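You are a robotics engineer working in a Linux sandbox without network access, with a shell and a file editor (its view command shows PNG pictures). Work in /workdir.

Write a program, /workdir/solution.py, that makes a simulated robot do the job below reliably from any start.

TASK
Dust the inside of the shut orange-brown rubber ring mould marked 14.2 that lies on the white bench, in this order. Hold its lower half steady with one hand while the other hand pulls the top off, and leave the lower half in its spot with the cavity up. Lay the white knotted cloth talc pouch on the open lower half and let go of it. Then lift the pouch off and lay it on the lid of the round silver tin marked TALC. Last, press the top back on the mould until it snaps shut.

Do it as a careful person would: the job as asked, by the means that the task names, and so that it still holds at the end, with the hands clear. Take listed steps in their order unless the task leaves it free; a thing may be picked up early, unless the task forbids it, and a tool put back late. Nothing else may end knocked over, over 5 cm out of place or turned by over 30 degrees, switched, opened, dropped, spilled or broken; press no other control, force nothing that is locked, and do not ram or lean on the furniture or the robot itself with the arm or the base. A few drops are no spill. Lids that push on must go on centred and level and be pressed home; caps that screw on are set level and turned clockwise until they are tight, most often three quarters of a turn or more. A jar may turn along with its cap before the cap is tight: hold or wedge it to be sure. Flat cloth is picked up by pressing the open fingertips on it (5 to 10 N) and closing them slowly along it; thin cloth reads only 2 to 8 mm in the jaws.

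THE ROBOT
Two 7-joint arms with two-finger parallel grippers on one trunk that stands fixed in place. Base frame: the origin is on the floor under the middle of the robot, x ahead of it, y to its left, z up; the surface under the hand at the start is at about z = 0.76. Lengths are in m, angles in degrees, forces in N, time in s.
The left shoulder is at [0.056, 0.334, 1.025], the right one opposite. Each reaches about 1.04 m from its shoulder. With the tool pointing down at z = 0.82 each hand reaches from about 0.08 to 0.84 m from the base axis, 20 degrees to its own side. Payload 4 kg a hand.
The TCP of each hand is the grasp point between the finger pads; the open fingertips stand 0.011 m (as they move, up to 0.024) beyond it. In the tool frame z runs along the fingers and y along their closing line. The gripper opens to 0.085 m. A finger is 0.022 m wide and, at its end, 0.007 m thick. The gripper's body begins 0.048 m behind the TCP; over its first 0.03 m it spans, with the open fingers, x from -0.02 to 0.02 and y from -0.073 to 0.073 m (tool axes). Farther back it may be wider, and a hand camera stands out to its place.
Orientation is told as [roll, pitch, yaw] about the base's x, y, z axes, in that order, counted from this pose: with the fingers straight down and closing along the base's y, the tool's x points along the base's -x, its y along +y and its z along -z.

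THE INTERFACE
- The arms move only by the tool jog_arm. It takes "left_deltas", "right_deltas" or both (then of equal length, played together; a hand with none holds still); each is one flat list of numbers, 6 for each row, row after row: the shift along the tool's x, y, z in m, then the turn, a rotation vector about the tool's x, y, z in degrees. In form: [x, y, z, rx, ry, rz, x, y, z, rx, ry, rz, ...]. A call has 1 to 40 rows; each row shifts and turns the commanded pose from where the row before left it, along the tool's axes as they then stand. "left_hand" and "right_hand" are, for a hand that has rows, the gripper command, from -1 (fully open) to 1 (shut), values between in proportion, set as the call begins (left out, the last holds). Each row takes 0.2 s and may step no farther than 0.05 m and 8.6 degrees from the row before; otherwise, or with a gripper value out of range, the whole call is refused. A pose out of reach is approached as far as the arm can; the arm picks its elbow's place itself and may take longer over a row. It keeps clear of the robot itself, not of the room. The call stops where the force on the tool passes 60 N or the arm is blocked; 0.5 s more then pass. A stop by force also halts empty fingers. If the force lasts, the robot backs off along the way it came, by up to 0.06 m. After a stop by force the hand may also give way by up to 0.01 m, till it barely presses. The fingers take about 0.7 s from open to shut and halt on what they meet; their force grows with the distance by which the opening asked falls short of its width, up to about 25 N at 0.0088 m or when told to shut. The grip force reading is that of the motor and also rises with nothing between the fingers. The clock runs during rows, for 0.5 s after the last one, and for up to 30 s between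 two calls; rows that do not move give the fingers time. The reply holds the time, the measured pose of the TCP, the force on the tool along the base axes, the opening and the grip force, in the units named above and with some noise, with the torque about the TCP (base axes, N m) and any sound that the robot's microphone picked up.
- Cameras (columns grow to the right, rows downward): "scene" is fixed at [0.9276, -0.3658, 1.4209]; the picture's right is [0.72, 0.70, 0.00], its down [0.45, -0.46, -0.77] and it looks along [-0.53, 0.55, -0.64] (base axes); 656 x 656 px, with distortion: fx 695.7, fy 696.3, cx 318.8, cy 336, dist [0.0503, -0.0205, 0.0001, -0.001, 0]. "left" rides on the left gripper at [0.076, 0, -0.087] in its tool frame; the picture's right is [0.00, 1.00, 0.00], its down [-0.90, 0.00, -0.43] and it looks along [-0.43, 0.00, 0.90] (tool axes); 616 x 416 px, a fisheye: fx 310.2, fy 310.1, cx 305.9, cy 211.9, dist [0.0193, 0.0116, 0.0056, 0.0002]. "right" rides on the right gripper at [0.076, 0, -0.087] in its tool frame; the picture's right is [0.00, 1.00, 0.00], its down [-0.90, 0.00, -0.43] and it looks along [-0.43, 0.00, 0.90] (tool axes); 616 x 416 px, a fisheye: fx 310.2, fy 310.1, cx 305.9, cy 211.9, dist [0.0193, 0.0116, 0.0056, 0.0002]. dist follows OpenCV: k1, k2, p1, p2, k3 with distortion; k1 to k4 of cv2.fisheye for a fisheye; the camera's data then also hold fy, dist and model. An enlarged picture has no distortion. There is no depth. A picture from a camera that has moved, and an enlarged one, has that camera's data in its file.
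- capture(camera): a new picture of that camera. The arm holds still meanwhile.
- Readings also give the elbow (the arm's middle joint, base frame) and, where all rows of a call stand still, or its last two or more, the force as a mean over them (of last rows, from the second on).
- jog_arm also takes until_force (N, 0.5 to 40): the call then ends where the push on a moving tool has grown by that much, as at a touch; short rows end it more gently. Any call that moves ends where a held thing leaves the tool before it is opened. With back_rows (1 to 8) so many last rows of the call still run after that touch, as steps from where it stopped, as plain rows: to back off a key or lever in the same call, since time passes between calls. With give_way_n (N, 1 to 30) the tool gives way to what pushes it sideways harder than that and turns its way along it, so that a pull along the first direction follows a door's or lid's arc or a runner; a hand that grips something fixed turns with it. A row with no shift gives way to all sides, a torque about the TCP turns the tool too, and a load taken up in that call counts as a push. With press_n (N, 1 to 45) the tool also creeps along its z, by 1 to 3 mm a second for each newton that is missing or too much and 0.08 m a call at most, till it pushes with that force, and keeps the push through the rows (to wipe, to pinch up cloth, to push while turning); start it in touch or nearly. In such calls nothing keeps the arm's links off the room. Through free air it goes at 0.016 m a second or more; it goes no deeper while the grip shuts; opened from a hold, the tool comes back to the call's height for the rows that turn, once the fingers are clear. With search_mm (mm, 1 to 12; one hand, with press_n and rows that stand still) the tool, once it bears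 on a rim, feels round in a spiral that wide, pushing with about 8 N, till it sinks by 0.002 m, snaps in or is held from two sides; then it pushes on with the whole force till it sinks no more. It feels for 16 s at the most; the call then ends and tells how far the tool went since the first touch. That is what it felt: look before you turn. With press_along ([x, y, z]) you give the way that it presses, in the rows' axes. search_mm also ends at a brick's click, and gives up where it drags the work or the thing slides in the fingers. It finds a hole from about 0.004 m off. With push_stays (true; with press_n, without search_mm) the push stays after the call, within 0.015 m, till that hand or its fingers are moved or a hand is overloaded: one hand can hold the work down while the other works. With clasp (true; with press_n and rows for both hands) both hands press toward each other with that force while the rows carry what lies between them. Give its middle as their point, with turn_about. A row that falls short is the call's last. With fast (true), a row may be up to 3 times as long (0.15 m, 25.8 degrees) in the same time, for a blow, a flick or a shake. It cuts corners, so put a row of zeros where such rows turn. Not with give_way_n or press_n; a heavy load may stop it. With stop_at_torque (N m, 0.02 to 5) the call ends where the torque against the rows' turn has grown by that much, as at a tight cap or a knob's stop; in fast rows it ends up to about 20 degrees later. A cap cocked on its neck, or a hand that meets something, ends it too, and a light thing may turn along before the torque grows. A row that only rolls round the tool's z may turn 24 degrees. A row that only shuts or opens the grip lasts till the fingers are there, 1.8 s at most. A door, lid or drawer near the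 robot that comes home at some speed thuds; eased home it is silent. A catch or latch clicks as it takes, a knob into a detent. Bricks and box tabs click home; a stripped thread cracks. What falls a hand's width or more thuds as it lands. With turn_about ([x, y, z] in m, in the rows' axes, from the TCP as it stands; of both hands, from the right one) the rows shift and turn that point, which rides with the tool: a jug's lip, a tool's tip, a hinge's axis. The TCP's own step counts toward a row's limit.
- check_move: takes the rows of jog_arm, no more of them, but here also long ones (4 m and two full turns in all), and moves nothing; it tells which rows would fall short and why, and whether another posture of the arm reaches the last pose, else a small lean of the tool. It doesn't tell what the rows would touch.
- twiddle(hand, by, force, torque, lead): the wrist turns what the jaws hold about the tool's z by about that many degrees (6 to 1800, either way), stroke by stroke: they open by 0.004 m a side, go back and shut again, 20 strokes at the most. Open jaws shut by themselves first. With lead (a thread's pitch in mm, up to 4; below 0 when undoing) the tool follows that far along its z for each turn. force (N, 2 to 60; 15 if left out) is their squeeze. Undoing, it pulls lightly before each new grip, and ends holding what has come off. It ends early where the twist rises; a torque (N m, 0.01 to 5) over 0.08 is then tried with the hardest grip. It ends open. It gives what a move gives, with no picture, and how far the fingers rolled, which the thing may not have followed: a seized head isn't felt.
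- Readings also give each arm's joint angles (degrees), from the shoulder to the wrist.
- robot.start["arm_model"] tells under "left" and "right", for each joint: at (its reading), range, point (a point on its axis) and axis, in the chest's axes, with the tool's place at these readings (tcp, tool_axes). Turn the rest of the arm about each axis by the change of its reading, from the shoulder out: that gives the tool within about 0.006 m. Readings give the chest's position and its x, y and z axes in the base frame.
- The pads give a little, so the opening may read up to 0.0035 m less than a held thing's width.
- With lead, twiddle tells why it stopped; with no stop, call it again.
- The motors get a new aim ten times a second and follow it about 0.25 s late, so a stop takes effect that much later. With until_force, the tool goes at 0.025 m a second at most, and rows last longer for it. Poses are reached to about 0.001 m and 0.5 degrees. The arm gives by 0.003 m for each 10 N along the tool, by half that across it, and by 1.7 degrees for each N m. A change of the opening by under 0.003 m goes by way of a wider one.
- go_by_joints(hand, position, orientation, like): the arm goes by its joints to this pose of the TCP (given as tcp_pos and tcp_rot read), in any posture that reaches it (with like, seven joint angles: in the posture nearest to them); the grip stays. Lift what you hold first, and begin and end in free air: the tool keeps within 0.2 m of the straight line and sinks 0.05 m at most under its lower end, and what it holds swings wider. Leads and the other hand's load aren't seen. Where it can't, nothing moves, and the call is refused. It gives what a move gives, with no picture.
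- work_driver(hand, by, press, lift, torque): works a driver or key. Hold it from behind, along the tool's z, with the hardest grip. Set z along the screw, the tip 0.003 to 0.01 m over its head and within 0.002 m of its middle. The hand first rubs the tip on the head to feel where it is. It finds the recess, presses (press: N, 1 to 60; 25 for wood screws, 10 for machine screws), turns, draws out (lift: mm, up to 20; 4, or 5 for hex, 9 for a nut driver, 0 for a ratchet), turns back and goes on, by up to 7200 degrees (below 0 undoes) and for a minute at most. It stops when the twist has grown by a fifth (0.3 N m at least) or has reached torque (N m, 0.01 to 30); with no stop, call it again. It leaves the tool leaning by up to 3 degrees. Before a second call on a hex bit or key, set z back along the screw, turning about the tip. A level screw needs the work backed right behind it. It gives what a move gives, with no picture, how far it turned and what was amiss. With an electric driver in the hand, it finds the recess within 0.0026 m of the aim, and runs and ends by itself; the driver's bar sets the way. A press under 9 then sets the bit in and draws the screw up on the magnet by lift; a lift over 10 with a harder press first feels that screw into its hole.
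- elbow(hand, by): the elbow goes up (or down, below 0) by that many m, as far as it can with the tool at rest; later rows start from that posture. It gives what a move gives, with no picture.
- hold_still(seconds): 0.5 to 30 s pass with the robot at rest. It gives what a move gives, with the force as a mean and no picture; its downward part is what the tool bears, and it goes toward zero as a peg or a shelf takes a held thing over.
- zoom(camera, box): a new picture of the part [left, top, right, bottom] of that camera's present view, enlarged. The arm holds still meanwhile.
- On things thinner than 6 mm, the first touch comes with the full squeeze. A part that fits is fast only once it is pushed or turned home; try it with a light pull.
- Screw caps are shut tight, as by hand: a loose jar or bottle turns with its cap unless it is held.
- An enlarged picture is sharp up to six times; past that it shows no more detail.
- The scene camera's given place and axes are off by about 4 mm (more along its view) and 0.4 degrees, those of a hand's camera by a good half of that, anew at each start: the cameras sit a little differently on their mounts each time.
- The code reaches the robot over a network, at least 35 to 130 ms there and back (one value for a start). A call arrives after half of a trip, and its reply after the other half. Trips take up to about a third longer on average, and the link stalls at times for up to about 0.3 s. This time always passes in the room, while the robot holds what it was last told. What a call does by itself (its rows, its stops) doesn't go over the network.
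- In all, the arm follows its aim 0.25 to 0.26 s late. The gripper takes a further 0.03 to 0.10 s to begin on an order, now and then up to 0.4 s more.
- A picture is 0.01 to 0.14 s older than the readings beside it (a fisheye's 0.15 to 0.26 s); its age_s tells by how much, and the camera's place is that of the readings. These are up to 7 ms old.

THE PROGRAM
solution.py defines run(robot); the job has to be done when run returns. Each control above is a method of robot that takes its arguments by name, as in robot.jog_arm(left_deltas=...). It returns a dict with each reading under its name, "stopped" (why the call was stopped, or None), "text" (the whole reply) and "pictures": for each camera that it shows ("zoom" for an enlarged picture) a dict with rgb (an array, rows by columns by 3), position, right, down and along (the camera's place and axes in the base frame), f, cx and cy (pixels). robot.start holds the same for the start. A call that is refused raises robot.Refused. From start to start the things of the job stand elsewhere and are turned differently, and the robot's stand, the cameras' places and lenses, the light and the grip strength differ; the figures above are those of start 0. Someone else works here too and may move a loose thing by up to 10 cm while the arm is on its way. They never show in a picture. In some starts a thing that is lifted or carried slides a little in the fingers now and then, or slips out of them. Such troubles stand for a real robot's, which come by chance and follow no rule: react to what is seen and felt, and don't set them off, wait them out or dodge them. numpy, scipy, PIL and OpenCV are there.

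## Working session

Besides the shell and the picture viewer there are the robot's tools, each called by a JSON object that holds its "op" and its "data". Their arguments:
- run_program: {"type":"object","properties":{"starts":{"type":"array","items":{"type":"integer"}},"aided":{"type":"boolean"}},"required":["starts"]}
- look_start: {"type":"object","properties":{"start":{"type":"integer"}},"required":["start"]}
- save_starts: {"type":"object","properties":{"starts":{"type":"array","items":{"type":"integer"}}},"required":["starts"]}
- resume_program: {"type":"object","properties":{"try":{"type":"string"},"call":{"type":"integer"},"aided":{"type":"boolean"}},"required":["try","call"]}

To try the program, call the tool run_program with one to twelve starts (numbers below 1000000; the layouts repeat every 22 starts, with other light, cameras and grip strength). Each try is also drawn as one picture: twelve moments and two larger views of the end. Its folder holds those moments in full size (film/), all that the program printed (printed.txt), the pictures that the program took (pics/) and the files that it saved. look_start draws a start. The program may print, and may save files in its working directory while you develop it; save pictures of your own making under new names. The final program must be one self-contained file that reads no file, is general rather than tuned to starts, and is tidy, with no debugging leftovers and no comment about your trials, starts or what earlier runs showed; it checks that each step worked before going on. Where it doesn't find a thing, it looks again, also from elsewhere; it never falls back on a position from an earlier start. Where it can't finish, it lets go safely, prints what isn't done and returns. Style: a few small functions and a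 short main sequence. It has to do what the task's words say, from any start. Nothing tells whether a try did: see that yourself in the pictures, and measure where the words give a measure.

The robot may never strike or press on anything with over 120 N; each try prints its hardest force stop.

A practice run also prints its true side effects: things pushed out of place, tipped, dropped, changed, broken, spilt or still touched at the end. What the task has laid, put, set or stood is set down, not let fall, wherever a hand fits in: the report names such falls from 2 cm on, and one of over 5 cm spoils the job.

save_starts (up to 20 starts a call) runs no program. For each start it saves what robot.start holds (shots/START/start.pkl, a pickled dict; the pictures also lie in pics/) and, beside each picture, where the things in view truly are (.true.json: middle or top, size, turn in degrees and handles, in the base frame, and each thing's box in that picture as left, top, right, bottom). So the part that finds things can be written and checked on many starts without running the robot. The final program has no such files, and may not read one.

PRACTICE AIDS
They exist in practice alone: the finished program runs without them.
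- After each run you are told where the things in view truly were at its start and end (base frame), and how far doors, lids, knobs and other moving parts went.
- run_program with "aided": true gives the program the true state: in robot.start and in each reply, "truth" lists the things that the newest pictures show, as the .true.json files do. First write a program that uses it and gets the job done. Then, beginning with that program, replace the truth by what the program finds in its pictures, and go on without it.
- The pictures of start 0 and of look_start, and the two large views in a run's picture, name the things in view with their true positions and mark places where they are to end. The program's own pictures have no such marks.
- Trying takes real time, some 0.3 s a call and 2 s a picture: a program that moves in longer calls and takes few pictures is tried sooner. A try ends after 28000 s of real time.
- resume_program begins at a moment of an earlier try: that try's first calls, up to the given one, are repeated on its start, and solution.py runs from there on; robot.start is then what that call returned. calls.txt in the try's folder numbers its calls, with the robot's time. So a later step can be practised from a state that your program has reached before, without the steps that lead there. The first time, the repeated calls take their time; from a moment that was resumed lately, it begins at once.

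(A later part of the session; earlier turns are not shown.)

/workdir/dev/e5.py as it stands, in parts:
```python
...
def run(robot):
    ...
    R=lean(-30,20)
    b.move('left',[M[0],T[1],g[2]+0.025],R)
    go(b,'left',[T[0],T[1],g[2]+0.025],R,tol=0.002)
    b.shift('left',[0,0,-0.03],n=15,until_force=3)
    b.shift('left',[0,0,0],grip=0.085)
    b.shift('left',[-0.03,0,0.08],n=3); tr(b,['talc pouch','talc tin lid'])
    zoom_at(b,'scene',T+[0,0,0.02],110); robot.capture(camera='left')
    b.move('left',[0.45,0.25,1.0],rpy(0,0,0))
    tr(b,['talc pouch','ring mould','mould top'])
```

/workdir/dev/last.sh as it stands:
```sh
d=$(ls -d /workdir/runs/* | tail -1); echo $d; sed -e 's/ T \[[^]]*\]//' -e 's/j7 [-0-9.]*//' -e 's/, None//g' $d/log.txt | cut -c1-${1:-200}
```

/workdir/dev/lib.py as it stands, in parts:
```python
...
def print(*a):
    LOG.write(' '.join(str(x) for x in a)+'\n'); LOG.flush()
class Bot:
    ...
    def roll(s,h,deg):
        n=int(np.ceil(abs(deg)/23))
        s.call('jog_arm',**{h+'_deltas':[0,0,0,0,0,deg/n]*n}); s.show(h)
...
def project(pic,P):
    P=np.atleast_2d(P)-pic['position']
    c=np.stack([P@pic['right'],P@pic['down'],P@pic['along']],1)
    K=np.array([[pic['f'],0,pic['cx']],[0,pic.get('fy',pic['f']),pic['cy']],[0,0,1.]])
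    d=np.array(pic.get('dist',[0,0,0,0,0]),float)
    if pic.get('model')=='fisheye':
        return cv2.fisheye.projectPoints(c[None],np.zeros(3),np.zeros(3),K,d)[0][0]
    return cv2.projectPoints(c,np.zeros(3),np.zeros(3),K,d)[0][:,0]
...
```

```bash
cd /workdir; dev/last.sh 1000 | sed -e 's/STOP stopped in row.*asked;[^[]*/STOP /' -e 's/"stopped in[^"]*"//' -e "s/'ring mould', //" -e "s/'mould top', //" | cut -c1-260
```

```text
/workdir/runs/009_start2
88.2 left [0.451, 0.2501, 1.0] [-0.1, -0.1, -89.9] F [-1.0, -0.7, -0.4] w 0.0852 0.1   
  TRUE [([0.52, -0.05, 0.77], -90.0, 0, [0.76, 0.78]), ([0.518, -0.16, 0.769], -90.0, 0, [0.76, 0.777])]
offset x 0.008
103.9 right [0.5279, -0.0518, 0.8056] [-0.2, 0.5, 0.0] F [-0.7, 0.2, 0.2] w 0.0499 32.4 STOP 
106.1 right [0.5286, -0.0511, 0.8055] [-0.1, 0.6, 0.1] F [-2.2, -2.6, 14.3] w 0.0499 31.8   
  TRUE [([0.52, -0.05, 0.77], -90.0, 0, [0.76, 0.78]), ([0.529, -0.051, 0.789], -90.0, 1, [0.779, 0.798])]
offset x 0.006
110.5 right [0.526, -0.05, 0.8059] [0.0, 0.1, 0.0] F [0.3, -0.7, -0.1] w 0.0499 32.5 STOP 
112.7 right [0.5266, -0.0494, 0.8056] [0.0, 0.4, 0.2] F [-2.5, -2.7, 16.1] w 0.0499 32.4   
  TRUE [([0.52, -0.049, 0.77], -90.0, 0, [0.76, 0.78]), ([0.527, -0.049, 0.789], -90.0, 1, [0.78, 0.798])]
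offset x 0.005
117.1 right [0.5253, -0.0489, 0.8059] [0.0, 0.3, 0.1] F [-0.6, 0.2, -0.2] w 0.0499 32.1 STOP 
119.3 right [0.5258, -0.0487, 0.8056] [0.1, 0.6, 0.2] F [-2.4, -1.1, 15.4] w 0.0499 32.3   
  TRUE [([0.52, -0.049, 0.77], -91.0, 0, [0.76, 0.78]), ([0.526, -0.049, 0.789], -90.0, 1, [0.779, 0.798])]
offset x 0.004
125.5 right [0.5244, -0.0485, 0.8056] [0.0, 0.2, -0.3] F [0.1, -0.1, 1.3] w 0.0499 32.3 STOP 
127.7 right [0.5249, -0.048, 0.8057] [-0.1, 0.4, -0.2] F [-2.4, -1.2, 15.4] w 0.0499 31.9   
  TRUE [([0.52, -0.049, 0.77], -91.0, 0, [0.76, 0.78]), ([0.525, -0.048, 0.789], -90.0, 1, [0.78, 0.798])]
offset x 0.003
132.6 right [0.5222, -0.0496, 0.8057] [-0.1, 0.1, -0.2] F [-0.6, -0.3, 0.1] w 0.0499 31.9 STOP 
134.8 right [0.5231, -0.0489, 0.8055] [-0.1, 0.4, -0.1] F [-2.5, -2.9, 14.1] w 0.0499 32.2   
  TRUE [([0.52, -0.049, 0.77], -91.0, 0, [0.76, 0.78]), ([0.524, -0.049, 0.789], -90.0, 1, [0.78, 0.798])]
offset x 0.002
142.0 right [0.5221, -0.0486, 0.8042] [-0.1, 0.0, -0.4] F [-0.7, -0.4, 0.2] w 0.0499 32.0 STOP 
144.2 right [0.5223, -0.0483, 0.8027] [-0.1, -0.2, -0.3] F [-3.3, -2.6, 14.2] w 0.0499 32.4   ['heard: snap']
  TRUE [([0.523, -0.048, 0.77], -91.0, 0, [0.76, 0.78]), ([0.523, -0.048, 0.786], -90.0, 0, [0.777, 0.795])]
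145.8 right [0.5229, -0.0488, 0.8029] [-0.1, -0.2, -0.4] F [-0.6, -0.5, -0.6] w 0.0701 0.0   
147.0 right [0.5234, -0.0486, 0.8552] [-0.1, -0.3, -0.4] F [0.3, -0.3, 0.7] w 0.0701 0.1   
  TRUE [([0.523, -0.049, 0.77], -91.0, 0, [0.76, 0.78]), ([0.523, -0.049, 0.786], -90.0, 0, [0.778, 0.795])]
  TRUE [([0.523, -0.049, 0.77], -91.0, 0, [0.76, 0.78]), ([0.523, -0.049, 0.786], -90.0, 0, [0.778, 0.795])]
149.2 right [0.5238, -0.1476, 0.918] [0.3, 0.1, 0.1] F [0.0, -0.4, 0.8] w 0.0701 0.0   
  TRUE [([0.524, -0.048, 0.77], -91.0, 0, [0.76, 0.78]), ([0.523, -0.157, 0.769], -90.0, 0, [0.76, 0.777])]
offset y 0.008
206.8 right [0.5237, -0.0405, 0.8056] [0.0, 0.0, 0.1] F [-0.9, -0.2, -0.5] w 0.0499 32.8 STOP 
209.0 right [0.5243, -0.0398, 0.8054] [-0.2, 0.2, 0.1] F [-3.6, -3.0, 14.7] w 0.0499 32.3   
  TRUE [([0.524, -0.048, 0.77], -91.0, 0, [0.76, 0.78]), ([0.524, -0.04, 0.789], -90.0, 0, [0.78, 0.798])]
offset y 0.006
214.1 right [0.5247, -0.0413, 0.8056] [-0.1, 0.2, 0.2] F [-0.3, 0.5, 0.2] w 0.0499 32.5 STOP 
216.3 right [0.5252, -0.041, 0.8054] [-0.1, 0.4, 0.2] F [-2.8, -1.0, 13.7] w 0.0499 32.1   
  TRUE [([0.525, -0.048, 0.77], -91.0, 0, [0.76, 0.78]), ([0.525, -0.041, 0.789], -90.0, 0, [0.78, 0.798])]
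offset y 0.005
223.2 right [0.5252, -0.043, 0.8053] [0.1, 0.1, -0.2] F [-0.5, -0.4, 0.5] w 0.0499 32.1 STOP 
225.4 right [0.5257, -0.0425, 0.8051] [0.0, 0.3, -0.1] F [-1.9, -2.3, 13.4] w 0.0499 31.9   
  TRUE [([0.524, -0.048, 0.77], -91.0, 0, [0.76, 0.78]), ([0.525, -0.043, 0.789], -90.0, 0, [0.78, 0.798])]
offset y 0.004
232.4 right [0.5241, -0.0439, 0.8055] [-0.2, 0.0, 0.4] F [0.1, -0.5, 0.9] w 0.0499 31.8 STOP 
234.6 right [0.5248, -0.0432, 0.8053] [-0.2, 0.1, 0.5] F [-2.2, -2.1, 14.2] w 0.0499 32.2   
  TRUE [([0.524, -0.048, 0.77], -91.0, 0, [0.76, 0.78]), ([0.524, -0.043, 0.789], -90.0, 0, [0.78, 0.798])]
offset y 0.003
241.4 right [0.5242, -0.0456, 0.8055] [-0.2, 0.2, -0.1] F [-0.2, -0.3, 0.9] w 0.0499 32.1 STOP 
243.6 right [0.525, -0.0451, 0.8053] [-0.2, 0.3, 0.0] F [-2.4, -1.4, 13.4] w 0.0499 32.0   
  TRUE [([0.525, -0.048, 0.77], -91.0, 0, [0.76, 0.78]), ([0.524, -0.045, 0.789], -90.0, 0, [0.78, 0.798])]
offset y 0.002
249.0 right [0.5259, -0.0457, 0.8037] [-0.2, 0.4, 0.0] F [-0.1, -0.1, 1.3] w 0.0499 32.0 STOP 
251.2 right [0.5261, -0.0459, 0.8025] [-0.1, 0.2, 0.0] F [-3.6, -2.9, 14.0] w 0.0499 32.3   ['heard: snap']
  TRUE [([0.526, -0.046, 0.77], -91.0, 0, [0.76, 0.78]), ([0.526, -0.046, 0.786], -90.0, 0, [0.777, 0.795])]
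253.4 right [0.5258, -0.046, 0.8025] [-0.1, 0.1, 0.0] F [1.3, -1.0, 0.0] w 0.0704 0.0   
254.6 right [0.5248, -0.0464, 0.8547] [-0.1, 0.1, -0.1] F [-0.1, 0.2, 0.2] w 0.0704 0.0   
  TRUE [([0.525, -0.046, 0.77], -91.0, 0, [0.76, 0.78]), ([0.525, -0.046, 0.786], -90.0, 0, [0.778, 0.795])]
  TRUE [([0.525, -0.046, 0.77], -91.0, 0, [0.76, 0.78]), ([0.525, -0.046, 0.786], -90.0, 0, [0.778, 0.795])]
256.3 right [0.5263, -0.1438, 0.9192] [0.0, 0.1, 0.0] F [0.4, 0.4, 0.0] w 0.0704 0.0   
  TRUE [([0.525, -0.046, 0.77], -91.0, 0, [0.76, 0.78]), ([0.525, -0.155, 0.769], -90.0, 0, [0.76, 0.777])]
offset yaw 20
306.3 right [0.5249, -0.0452, 0.8062] [0.0, 0.0, 19.8] F [0.8, -0.1, 0.2] w 0.0502 31.8 STOP 
308.5 right [0.5253, -0.0449, 0.8061] [0.1, 0.2, 19.8] F [-2.8, -3.0, 13.6] w 0.0502 33.1   
  TRUE [([0.525, -0.045, 0.77], -91.0, 0, [0.76, 0.78]), ([0.525, -0.045, 0.789], -70.0, 0, [0.78, 0.798])]
offset yaw 14
316.4 right [0.5254, -0.0459, 0.806] [0.0, 0.1, 14.2] F [0.2, 0.7, 0.5] w 0.0502 32.5 STOP 
318.6 right [0.5257, -0.0456, 0.8058] [0.1, 0.2, 14.2] F [-0.8, -3.2, 14.8] w 0.0502 32.2   
  TRUE [([0.523, -0.045, 0.77], -91.0, 0, [0.76, 0.78]), ([0.526, -0.046, 0.789], -76.0, 0, [0.78, 0.798])]
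offset yaw 10
325.6 right [0.5239, -0.0445, 0.806] [0.1, 0.4, 10.3] F [0.1, 1.2, 0.8] w 0.0502 32.4 STOP 
327.8 right [0.5244, -0.0441, 0.8058] [0.1, 0.6, 10.4] F [-2.0, -1.7, 13.4] w 0.0502 32.7   
  TRUE [([0.522, -0.045, 0.77], -92.0, 0, [0.76, 0.78]), ([0.524, -0.044, 0.789], -80.0, 1, [0.78, 0.798])]
offset yaw 7
333.6 right [0.5221, -0.0454, 0.8062] [-0.3, 0.3, 7.0] F [-0.4, 0.4, -1.0] w 0.0502 32.5 STOP 
335.8 right [0.5224, -0.0451, 0.806] [0.0, 0.3, 7.0] F [-2.5, -1.1, 14.6] w 0.0502 32.8   
  TRUE [([0.522, -0.045, 0.77], -93.0, 0, [0.76, 0.78]), ([0.523, -0.045, 0.789], -83.0, 0, [0.78, 0.798])]
offset yaw 5
342.4 right [0.5218, -0.0449, 0.8061] [0.0, -0.1, 4.9] F [0.3, 0.6, 0.6] w 0.0502 32.4 STOP 
344.6 right [0.5225, -0.0443, 0.8058] [0.0, 0.2, 4.9] F [-2.6, -3.1, 15.4] w 0.0502 33.0   
  TRUE [([0.522, -0.045, 0.77], -93.0, 0, [0.76, 0.78]), ([0.523, -0.044, 0.789], -85.0, 0, [0.78, 0.798])]
offset yaw 3
351.8 right [0.5226, -0.0439, 0.8044] [0.0, 0.0, 2.9] F [0.3, -0.4, 0.1] w 0.0502 32.2 STOP 
354.0 right [0.5229, -0.0441, 0.8035] [0.0, -0.1, 2.9] F [-3.5, -1.8, 13.8] w 0.0502 32.4   ['heard: snap']
  TRUE [([0.523, -0.044, 0.77], -91.0, 0, [0.76, 0.78]), ([0.523, -0.044, 0.787], -87.0, 0, [0.778, 0.795])]
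355.7 right [0.5227, -0.0443, 0.8036] [0.0, 0.0, 2.9] F [-0.9, 0.2, 0.5] w 0.0699 0.1   
356.9 right [0.5219, -0.0447, 0.8542] [0.0, -0.1, 2.9] F [0.6, 0.1, 0.5] w 0.0699 0.0   
  TRUE [([0.523, -0.044, 0.77], -91.0, 0, [0.76, 0.78]), ([0.523, -0.044, 0.786], -88.0, 0, [0.777, 0.795])]
```

```bash
cd /workdir; cat > dev/panel.py <<'E'
import pickle,json,sys
sys.path.insert(0,'dev')
import os; os.chdir('/tmp')
from lib import *
os.chdir('/workdir')
from PIL import Image
n=np.array([-0.73,0.65,0.21]); n/=np.linalg.norm(n); u=np.cross(n,[0,0,-1.]); u/=np.linalg.norm(u); u*=np.sign(u[0]); v=np.cross(n,u); v*=np.sign(v[2])
O=np.array([0.745,0.461,0.99])-[0.52,-0.05,0]
u0,u1,v0,v1,d=[float(a) for a in sys.argv[1:6]]
C=np.array([O+a*u+b*v-c*n for a in (u0,u1) for b in (v0,v1) for c in (0.002,d)])
sys.stdout.write(str(C.round(3))+'\n')
ims=[]
for i in [6,9,17,18,20,15]:
    s=pickle.load(open(f'shots/{i}/start.pkl','rb')); pic=s['pictures']['scene']
    M=np.array([t for t in json.load(open(f'shots/{i}/pics/000_scene.true.json'))['things'] if t['name']=='ring mould'][0]['centre']); M[2]=0
    im=(255*(pic['rgb']/255.)**0.6).astype(np.uint8).copy()
    q=project(pic,C+M)
    for a in range(8):
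        for b in (1,2,4):
            if a^b>a: cv2.line(im,tuple(int(x) for x in q[a]),tuple(int(x) for x in q[a^b]),(0,255,0),1)
    ims.append(im[:,256:])
Image.fromarray(np.vstack([np.hstack(ims[:3]),np.hstack(ims[3:])])).resize((900,984)).save('view/a.png')
E
python3 dev/panel.py -0.10 0.14 -0.09 0.10 0.05
```

```text
[[0.146 0.448 0.902]
 [0.181 0.416 0.892]
 [0.176 0.421 1.087]
 [0.211 0.39  1.077]
 [0.305 0.627 0.902]
 [0.34  0.596 0.892]
 [0.335 0.6   1.087]
 [0.37  0.569 1.077]]
```

View /workdir/view/a.png

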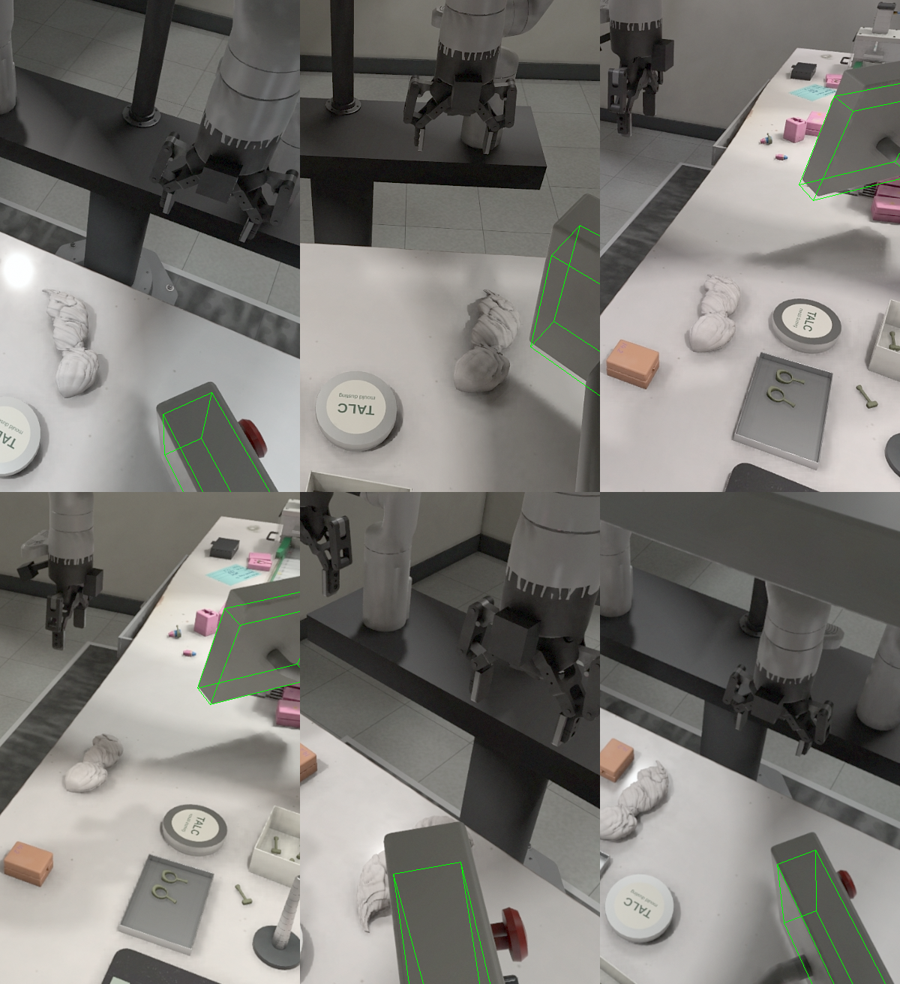

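```bash
cd /workdir; cat > dev/vis.py <<'E'
import cv2
import numpy as np
from scipy.optimize import least_squares
from scipy.spatial.transform import Rotation

BENCH = 0.76
LENGTH, WIDTH, HALF = 0.068, 0.050, 0.0175
EDGE = 0.0025

def lens(pic):
    matrix = np.array([[pic["f"], 0, pic["cx"]], [0, pic.get("fy", pic["f"]), pic["cy"]], [0, 0, 1.0]])
    axes = np.array([pic["right"], pic["down"], pic["along"]])
    model = cv2.fisheye if pic.get("model") == "fisheye" else cv2
    return model, matrix, np.array(pic.get("dist", np.zeros(5)), float), axes

def to_pixels(pic, points):
    model, matrix, dist, axes = lens(pic)
    local = (np.reshape(points, (-1, 3)) - pic["position"]) @ axes.T
    pixels = model.projectPoints(local[:, None], np.zeros(3), np.zeros(3), matrix, dist)[0][:, 0]
    pixels[local[:, 2] < 0.2 * np.linalg.norm(local, axis=1)] = -9
    return pixels

def to_plane(pic, pixels, z):
    model, matrix, dist, axes = lens(pic)
    flat = model.undistortPoints(np.reshape(pixels, (-1, 1, 2)).astype(float), matrix, dist)[:, 0]
    rays = np.column_stack([flat, np.ones(len(flat))]) @ axes
    return pic["position"][:2] + rays[:, :2] * (z - pic["position"][2]) / np.minimum(rays[:, 2:], -1e-3)

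def orange(rgb):
    r, g, b = np.moveaxis(cv2.GaussianBlur(rgb.astype(np.float32), (0, 0), 0.7), 2, 0)
    total = r + g + b + 12
    chroma = (r - b) / total
    white = np.median(chroma[total > np.percentile(total, 70)])
    hue = (g - b) / np.maximum(r - b, 1)
    return (chroma > white + 0.10) & (hue > 0.12) & (hue < 0.62) & (total > 60)

def dark(rgb):
    value = cv2.GaussianBlur(rgb.max(2), (0, 0), 1)
    return cv2.morphologyEx((value < 0.27 * np.percentile(value, 75)).astype(np.uint8), cv2.MORPH_OPEN, np.ones((5, 5)))

CORNERS = np.array([[x, y, z] for x in (-1, 1) for y in (-1, 1) for z in (-1, 1)], float)
ROUND = np.array([v for v in np.ndindex(3, 3, 3) if any(v)], float)
ROUND /= np.linalg.norm(ROUND, axis=1, keepdims=True)

def outline_error(pic, rim, z, middle, turn, height):
    inner = np.array([LENGTH, WIDTH, height]) / 2 - EDGE
    points = (CORNERS[:, None] * (inner + EDGE * ROUND)).reshape(-1, 3) @ turn.T + middle - pic["position"]
    flat = pic["position"][:2] + points[:, :2] * (z - pic["position"][2]) / points[:, 2:]
    hull = flat[cv2.convexHull(flat.astype(np.float32), returnPoints=False)[:, 0]]
    side = np.roll(hull, -1, 0) - hull
    normal = side[:, ::-1] * [1, -1] / np.linalg.norm(side, axis=1, keepdims=True)
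    return (rim @ normal.T - (hull * normal).sum(1)).max(1)

def orange_rims(pic):
    mask = cv2.morphologyEx(orange(pic["rgb"]).astype(np.uint8), cv2.MORPH_OPEN, np.ones((3, 3)))
    hidden = cv2.dilate(dark(pic["rgb"]) & (1 - mask), np.ones((7, 7)))
    hidden[:2], hidden[-2:], hidden[:, :2], hidden[:, -2:] = 1, 1, 1, 1
    fine = cv2.resize(mask, None, fx=3, fy=3, interpolation=cv2.INTER_NEAREST)
    for contour in cv2.findContours(fine, cv2.RETR_EXTERNAL, cv2.CHAIN_APPROX_NONE)[0]:
        if cv2.contourArea(contour) > 9 * 150:
            pixels = (contour[::3, 0] - 1) / 3
            column, row = np.rint(pixels).astype(int).T
            yield pixels[hidden[row, column] == 0]

def fit_block(pic, pixels, height, freez=False):
    z = BENCH + height
    rim = to_plane(pic, pixels, z)
    if len(rim) < 30 or np.ptp(rim, axis=0).max() > 0.16: return None
    start = to_plane(pic, pixels, z - height / 2)
    start = (start.min(0) + start.max(0)) / 2
    def error(q):
        return 1000 * outline_error(pic, rim, z, [q[0] / 1000, q[1] / 1000, z - height / 2 + (q[3] / 1000 if freez else 0)], Rotation.from_euler("z", q[2], degrees=True).as_matrix(), height)
    best = min((least_squares(error, [*(1000 * start), yaw] + [0] * freez, loss="soft_l1", f_scale=0.5, max_nfev=25) for yaw in (0, 60, 120)), key=lambda r: r.cost)
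    return best.x, np.abs(best.fun).mean()
E
cat > dev/t1.py <<'E'
import sys,pickle,json,time
sys.path.insert(0,'dev')
from vis import *
E=[]
for i in range(40):
    s=pickle.load(open(f'shots/{i}/start.pkl','rb'))
    M=np.array([t for t in json.load(open(f'shots/{i}/pics/000_right.true.json'))['things'] if t['name']=='ring mould'][0]['centre'])
    line=f'{i}'
    for c in ['right','left','scene']:
        pic=s['pictures'][c]; t=time.time()
        r=[fit_block(pic,p,2*HALF) for p in orange_rims(pic)]
        r=sorted([x for x in r if x],key=lambda x:x[1])
        if r: line+=f' | {c[0]} {np.round(r[0][0][:2]-1000*M[:2],1)} {(r[0][0][2]+90)%180-90:.1f} e{[round(float(x[1]),1) for x in r]}'
        else: line+=' | none'
    print(line)
E
python3 dev/t1.py
```

```text
0 | r [-5.4  1.4] 0.6 e[0.5] | l [-1.2  4. ] 0.9 e[1.1, 7.2] | s [-0.2  1.5] -0.2 e[0.6]
1 | r [-6.3  0.6] 1.4 e[0.8] | l [1.2 1.9] 3.2 e[1.4, 9.5] | s [ -4.9 -13.9] -0.4 e[0.4]
2 | r [-1.8 -0.3] 1.5 e[1.2] | l [ 0.2 -0.7] 0.2 e[0.6, 5.0] | s [-3.  -0.6] 0.2 e[0.6]
3 | r [-1.3  0.4] 1.8 e[1.2] | l [ 1.4 -1.1] 0.5 e[0.7] | s [ 4.8 -4.4] -0.6 e[0.7]
4 | r [-3.9  0.1] 0.2 e[0.4] | l [ 1.9 -0.2] 0.3 e[0.7, 8.9] | s [-8.5  2.6] -0.1 e[0.5]
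5 | r [0.7 0.9] -0.0 e[0.5] | l [0.8 2. ] 1.3 e[0.9, 8.5] | s [-0.9 -7. ] -0.2 e[0.4]
6 | r [-1.9 -1.8] -0.1 e[0.6] | l [ 1.6 -0.4] 0.5 e[0.7, 8.2] | s [ 2.8 11. ] 0.2 e[0.9]
7 | r [-1.3 -0.3] 0.8 e[0.9] | l [2.8 0.4] -0.1 e[0.8, 8.8] | s [ 2.4 -4.1] -0.6 e[0.6]
8 | r [0.7 1.2] 0.2 e[0.3] | l [-3.8 -2.3] 0.7 e[0.8, 5.2] | s [  0.1 -10.9] 0.2 e[0.4]
9 | r [-1.9  0.6] 1.8 e[1.1] | l [-1.1 -6.5] 0.2 e[0.5, 9.3] | s [-6.1  4.6] 0.7 e[0.5]
10 | r [-0.1 -2.7] 0.2 e[1.1] | l [-0.1 -4.3] 0.3 e[0.5, 4.4] | s [-2.7 -1.7] -0.0 e[0.8]
11 | r [-1.9 -2.1] 0.3 e[0.6, 0.6] | l [ 2.  -2.1] 0.7 e[0.6, 9.0] | s [ 9.3 -5.3] -0.9 e[0.8]
12 | r [-2.7  0.1] 0.5 e[0.7] | l [-2.7  5.3] 1.1 e[1.3, 8.8] | s [3.7 0.7] -0.4 e[0.4]
13 | r [ 2.1 -1. ] -0.3 e[0.6] | l [-0.2 -2.5] 1.5 e[1.0, 10.0] | s [-4.  -0.9] 0.6 e[0.7]
14 | r [-3.6  0.3] 1.5 e[1.0] | l [-1.5 -0.4] 0.6 e[0.8, 9.3] | s [ -6.9 -17.3] -0.2 e[0.6]
15 | r [ 1.7 -0.9] 0.4 e[0.4] | l [-0.5 -3.3] 0.3 e[0.6] | s [-1.9  1.2] 0.2 e[0.8]
16 | r [-5.2  0.8] 0.3 e[0.8] | l [-2.  -2.5] 0.7 e[0.7] | s [-5.5 -4.9] 0.1 e[0.4]
17 | r [ 1.6 -6.2] 0.7 e[0.8] | l [ 2.1 -6.5] 0.3 e[0.7, 8.9] | s [2.  7.2] 0.4 e[0.6]
18 | r [-4.1  5.2] 12.8 e[5.0] | l [-2.4  1.1] 0.2 e[0.6, 11.3] | s [-0.4 -3.2] -0.1 e[0.7]
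19 | r [ 0.4 -3.9] 1.0 e[1.0] | l [2.9 0. ] 0.4 e[1.1] | s [-1.6  1.7] -0.1 e[0.5]
20 | r [3.6 0.8] 1.1 e[0.9] | l [-0.9 -2.5] 0.3 e[0.6, 8.8] | s [-4.6  3.9] -0.6 e[0.4]
21 | r [ 3.  -1.5] 0.5 e[0.6] | l [-3.5  1.4] 0.9 e[0.8, 8.2] | s [-8.7 -6.2] 0.1 e[0.4]
22 | r [-1.1 -0.6] -0.2 e[1.0] | l [-2.3 -2.1] -0.5 e[0.6, 9.8] | s [-1.9  4.2] 1.6 e[0.9]
23 | r [-0.5 -3.3] -0.5 e[0.8] | l [-3.8 -2.3] 0.9 e[0.9, 8.4] | s [ 1.4 -6.2] -0.4 e[0.5]
24 | r [-1.8 -2.7] -0.7 e[1.0] | l [-0.4 -6.3] 0.5 e[0.8, 9.4] | s [ 4.3 -1.8] -0.9 e[0.5]
25 | r [-4.  -0.2] 0.4 e[0.7] | l [ 1.1 -0.4] 1.0 e[0.8, 5.0] | s [-2.3 15.9] -0.1 e[0.5]
26 | r [-1.7 -1.3] -0.0 e[0.6] | l [-4.7  0.7] 0.6 e[0.7] | s [-2.6 -3.1] -0.8 e[0.8]
27 | r [2.  6.2] -0.1 e[0.5] | l [-3.4  3.1] 1.8 e[0.9, 5.0] | s [-0.9  0.7] -0.8 e[0.6]
28 | r [-0.7  1.6] -0.2 e[0.4] | l [-0.7  3. ] 0.7 e[0.9, 8.2] | s [-10.   -0.6] 0.2 e[0.3]
29 | r [-2.4  0.3] 1.7 e[0.9] | l [-2.  -3.3] -0.2 e[0.8, 8.9] | s [-9.1  6.4] -0.4 e[0.3]
30 | r [0.7 1.3] 0.1 e[0.8] | l [-4.1 -4.1] 1.4 e[1.2, 9.8] | s [ 3.8 -3.9] -0.1 e[0.5]
31 | r [-0.9  0.1] 0.6 e[0.5] | l [ 2.3 -3.4] 1.0 e[1.0, 8.9] | s [1.3 7.6] 0.5 e[0.6]
32 | r [ 0.2 -0.2] 0.7 e[0.8] | l [-2.7  5.3] 3.3 e[1.3, 7.3] | s [-5.2 -0.6] 0.5 e[0.6]
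33 | r [-6.2 -3.9] 2.0 e[1.2] | l [-3.3  2.4] 2.1 e[1.2, 8.2] | s [ 0.4 -3.2] 0.6 e[0.6]
34 | r [-0.1 -0.5] 0.5 e[0.9] | l [-1.6 -8.3] 0.5 e[0.9, 9.9] | s [ 3.1 -4.3] 0.8 e[0.5]
35 | r [-1.8 -0.1] 0.1 e[0.5] | l [2.4 0.9] 1.3 e[0.7, 5.2] | s [-0.8  9.6] 0.4 e[0.4]
36 | r [2.6 1.3] 1.2 e[0.9] | l [ 2.3 -6.5] 0.5 e[0.5, 8.4] | s [-0.5 10.5] -0.4 e[0.6]
37 | r [-1.8 -3.1] -0.6 e[0.8] | l [-3.6 -3.8] 0.3 e[0.6] | s [  7.6 -12.3] 0.4 e[0.6]
38 | r [-2.4  0.2] 0.4 e[0.6] | l [0.6 3.8] -0.1 e[1.3, 9.0] | s [2.5 1.8] -0.3 e[0.6]
39 | r [-0.8  0.6] 0.6 e[1.1] | l [-0.6  1.6] 1.7 e[0.9, 8.6] | s [-1. -5.] -0.3 e[0.6]
```

```bash
cd /workdir; cat > dev/t2.py <<'E'
import sys,pickle,json,time
sys.path.insert(0,'dev')
from vis import *
from PIL import Image
ims=[]
for i,c in [(18,'right'),(2,'right'),(3,'right'),(9,'right'),(33,'right'),(1,'left'),(32,'left'),(0,'right'),(11,'right'),(10,'right')]:
    s=pickle.load(open(f'shots/{i}/start.pkl','rb')); pic=s['pictures'][c]
    M=np.array([t for t in json.load(open(f'shots/{i}/pics/000_right.true.json'))['things'] if t['name']=='ring mould'][0]['centre'])
    u,v=to_pixels(pic,M)[0].astype(int); u=max(u,50)
    im=cv2.resize(pic['rgb'],None,fx=3,fy=3,interpolation=cv2.INTER_NEAREST)
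    for p in orange_rims(pic):
        q=np.rint(p*3+1).astype(int); im[q[:,1],q[:,0]]=(0,255,0)
    ims.append(im[3*v-150:3*v+150,3*u-150:3*u+150])
    if i in (18,2,33): print(i,pic['rgb'][v-45:v-15:2,u].tolist())
Image.fromarray(np.vstack([np.hstack(ims[:5]),np.hstack(ims[5:])])).save('view/a.png')
E
python3 dev/t2.py
```

```text
18 [[255, 255, 255], [255, 255, 255], [255, 255, 255], [254, 255, 255], [216, 221, 224], [142, 144, 145], [125, 124, 123], [115, 113, 111], [110, 107, 106], [108, 103, 102], [102, 92, 88], [96, 73, 65], [115, 81, 68], [126, 90, 75], [134, 92, 75]]
2 [[221, 212, 207], [220, 211, 207], [217, 207, 203], [199, 188, 182], [158, 147, 141], [152, 141, 135], [143, 132, 126], [141, 130, 124], [139, 128, 122], [139, 124, 118], [121, 87, 74], [133, 83, 62], [146, 92, 68], [149, 92, 65], [195, 132, 100]]
33 [[168, 159, 156], [161, 153, 149], [156, 148, 143], [146, 138, 134], [143, 137, 131], [141, 134, 130], [136, 124, 119], [117, 88, 78], [122, 76, 58], [141, 88, 65], [150, 93, 66], [189, 123, 88], [228, 156, 115], [236, 164, 123], [236, 164, 123]]
```

View /workdir/view/a.png

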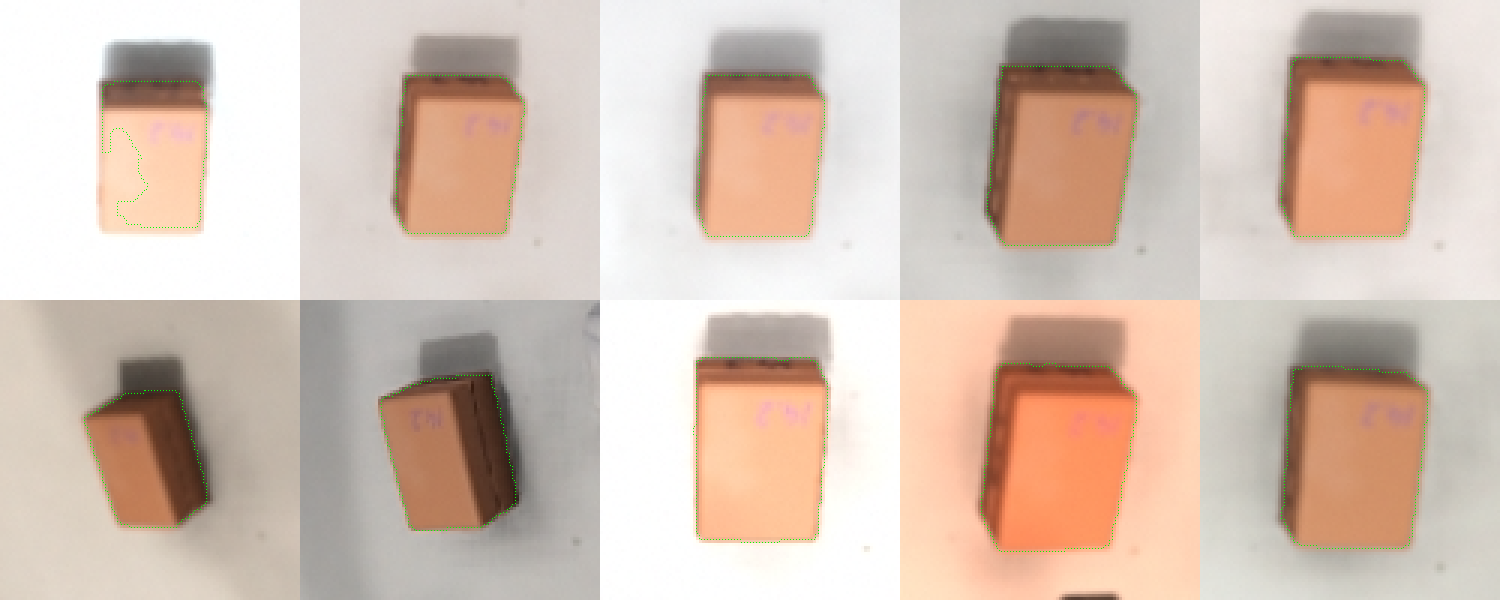

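```bash
cd /workdir; cat >> dev/vis.py <<'E'

def top_view(pic, middle, half, z, cell):
    steps = np.arange(-half, half + cell / 2, cell)
    x, y = np.meshgrid(middle[0] + steps, middle[1] + steps, indexing="ij")
    pixels = to_pixels(pic, np.dstack([x, y, np.full_like(x, z)])).reshape(*x.shape, 2).astype(np.float32)
    return cv2.remap(pic["rgb"], pixels, None, cv2.INTER_LINEAR), np.dstack([x, y])
E
cat > dev/t3.py <<'E'
import sys,pickle,json,time
sys.path.insert(0,'dev')
from vis import *
from PIL import Image
ims=[]
for i in [0,1,4,9,11,14,15,18,19,25,30,33]:
    s=pickle.load(open(f'shots/{i}/start.pkl','rb')); pic=s['pictures']['left']
    P=np.array([t for t in json.load(open(f'shots/{i}/pics/000_left.true.json'))['things'] if t['name']=='talc pouch'][0]['centre'])
    im,xy=top_view(pic,P,0.14,0.785,0.001)
    g=np.log(cv2.GaussianBlur(im.astype(np.float32).mean(2),(0,0),0.8)+10)
    bh=cv2.morphologyEx(g,cv2.MORPH_BLACKHAT,cv2.getStructuringElement(cv2.MORPH_ELLIPSE,(9,9)))
    lap=np.abs(cv2.GaussianBlur(g,(0,0),1)-cv2.GaussianBlur(g,(0,0),2))
    f=lambda a:np.dstack([np.clip(a*255,0,255).astype(np.uint8)]*3)
    im=im.copy(); cv2.circle(im,(140,140),3,(255,0,0),-1)
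    ims.append(np.vstack([im,f(lap/0.015)]))
Image.fromarray(np.vstack([np.hstack(ims[:6]),np.hstack(ims[6:])])).save('view/a.png')
E
python3 dev/t3.py
```

```text
(no output)
```

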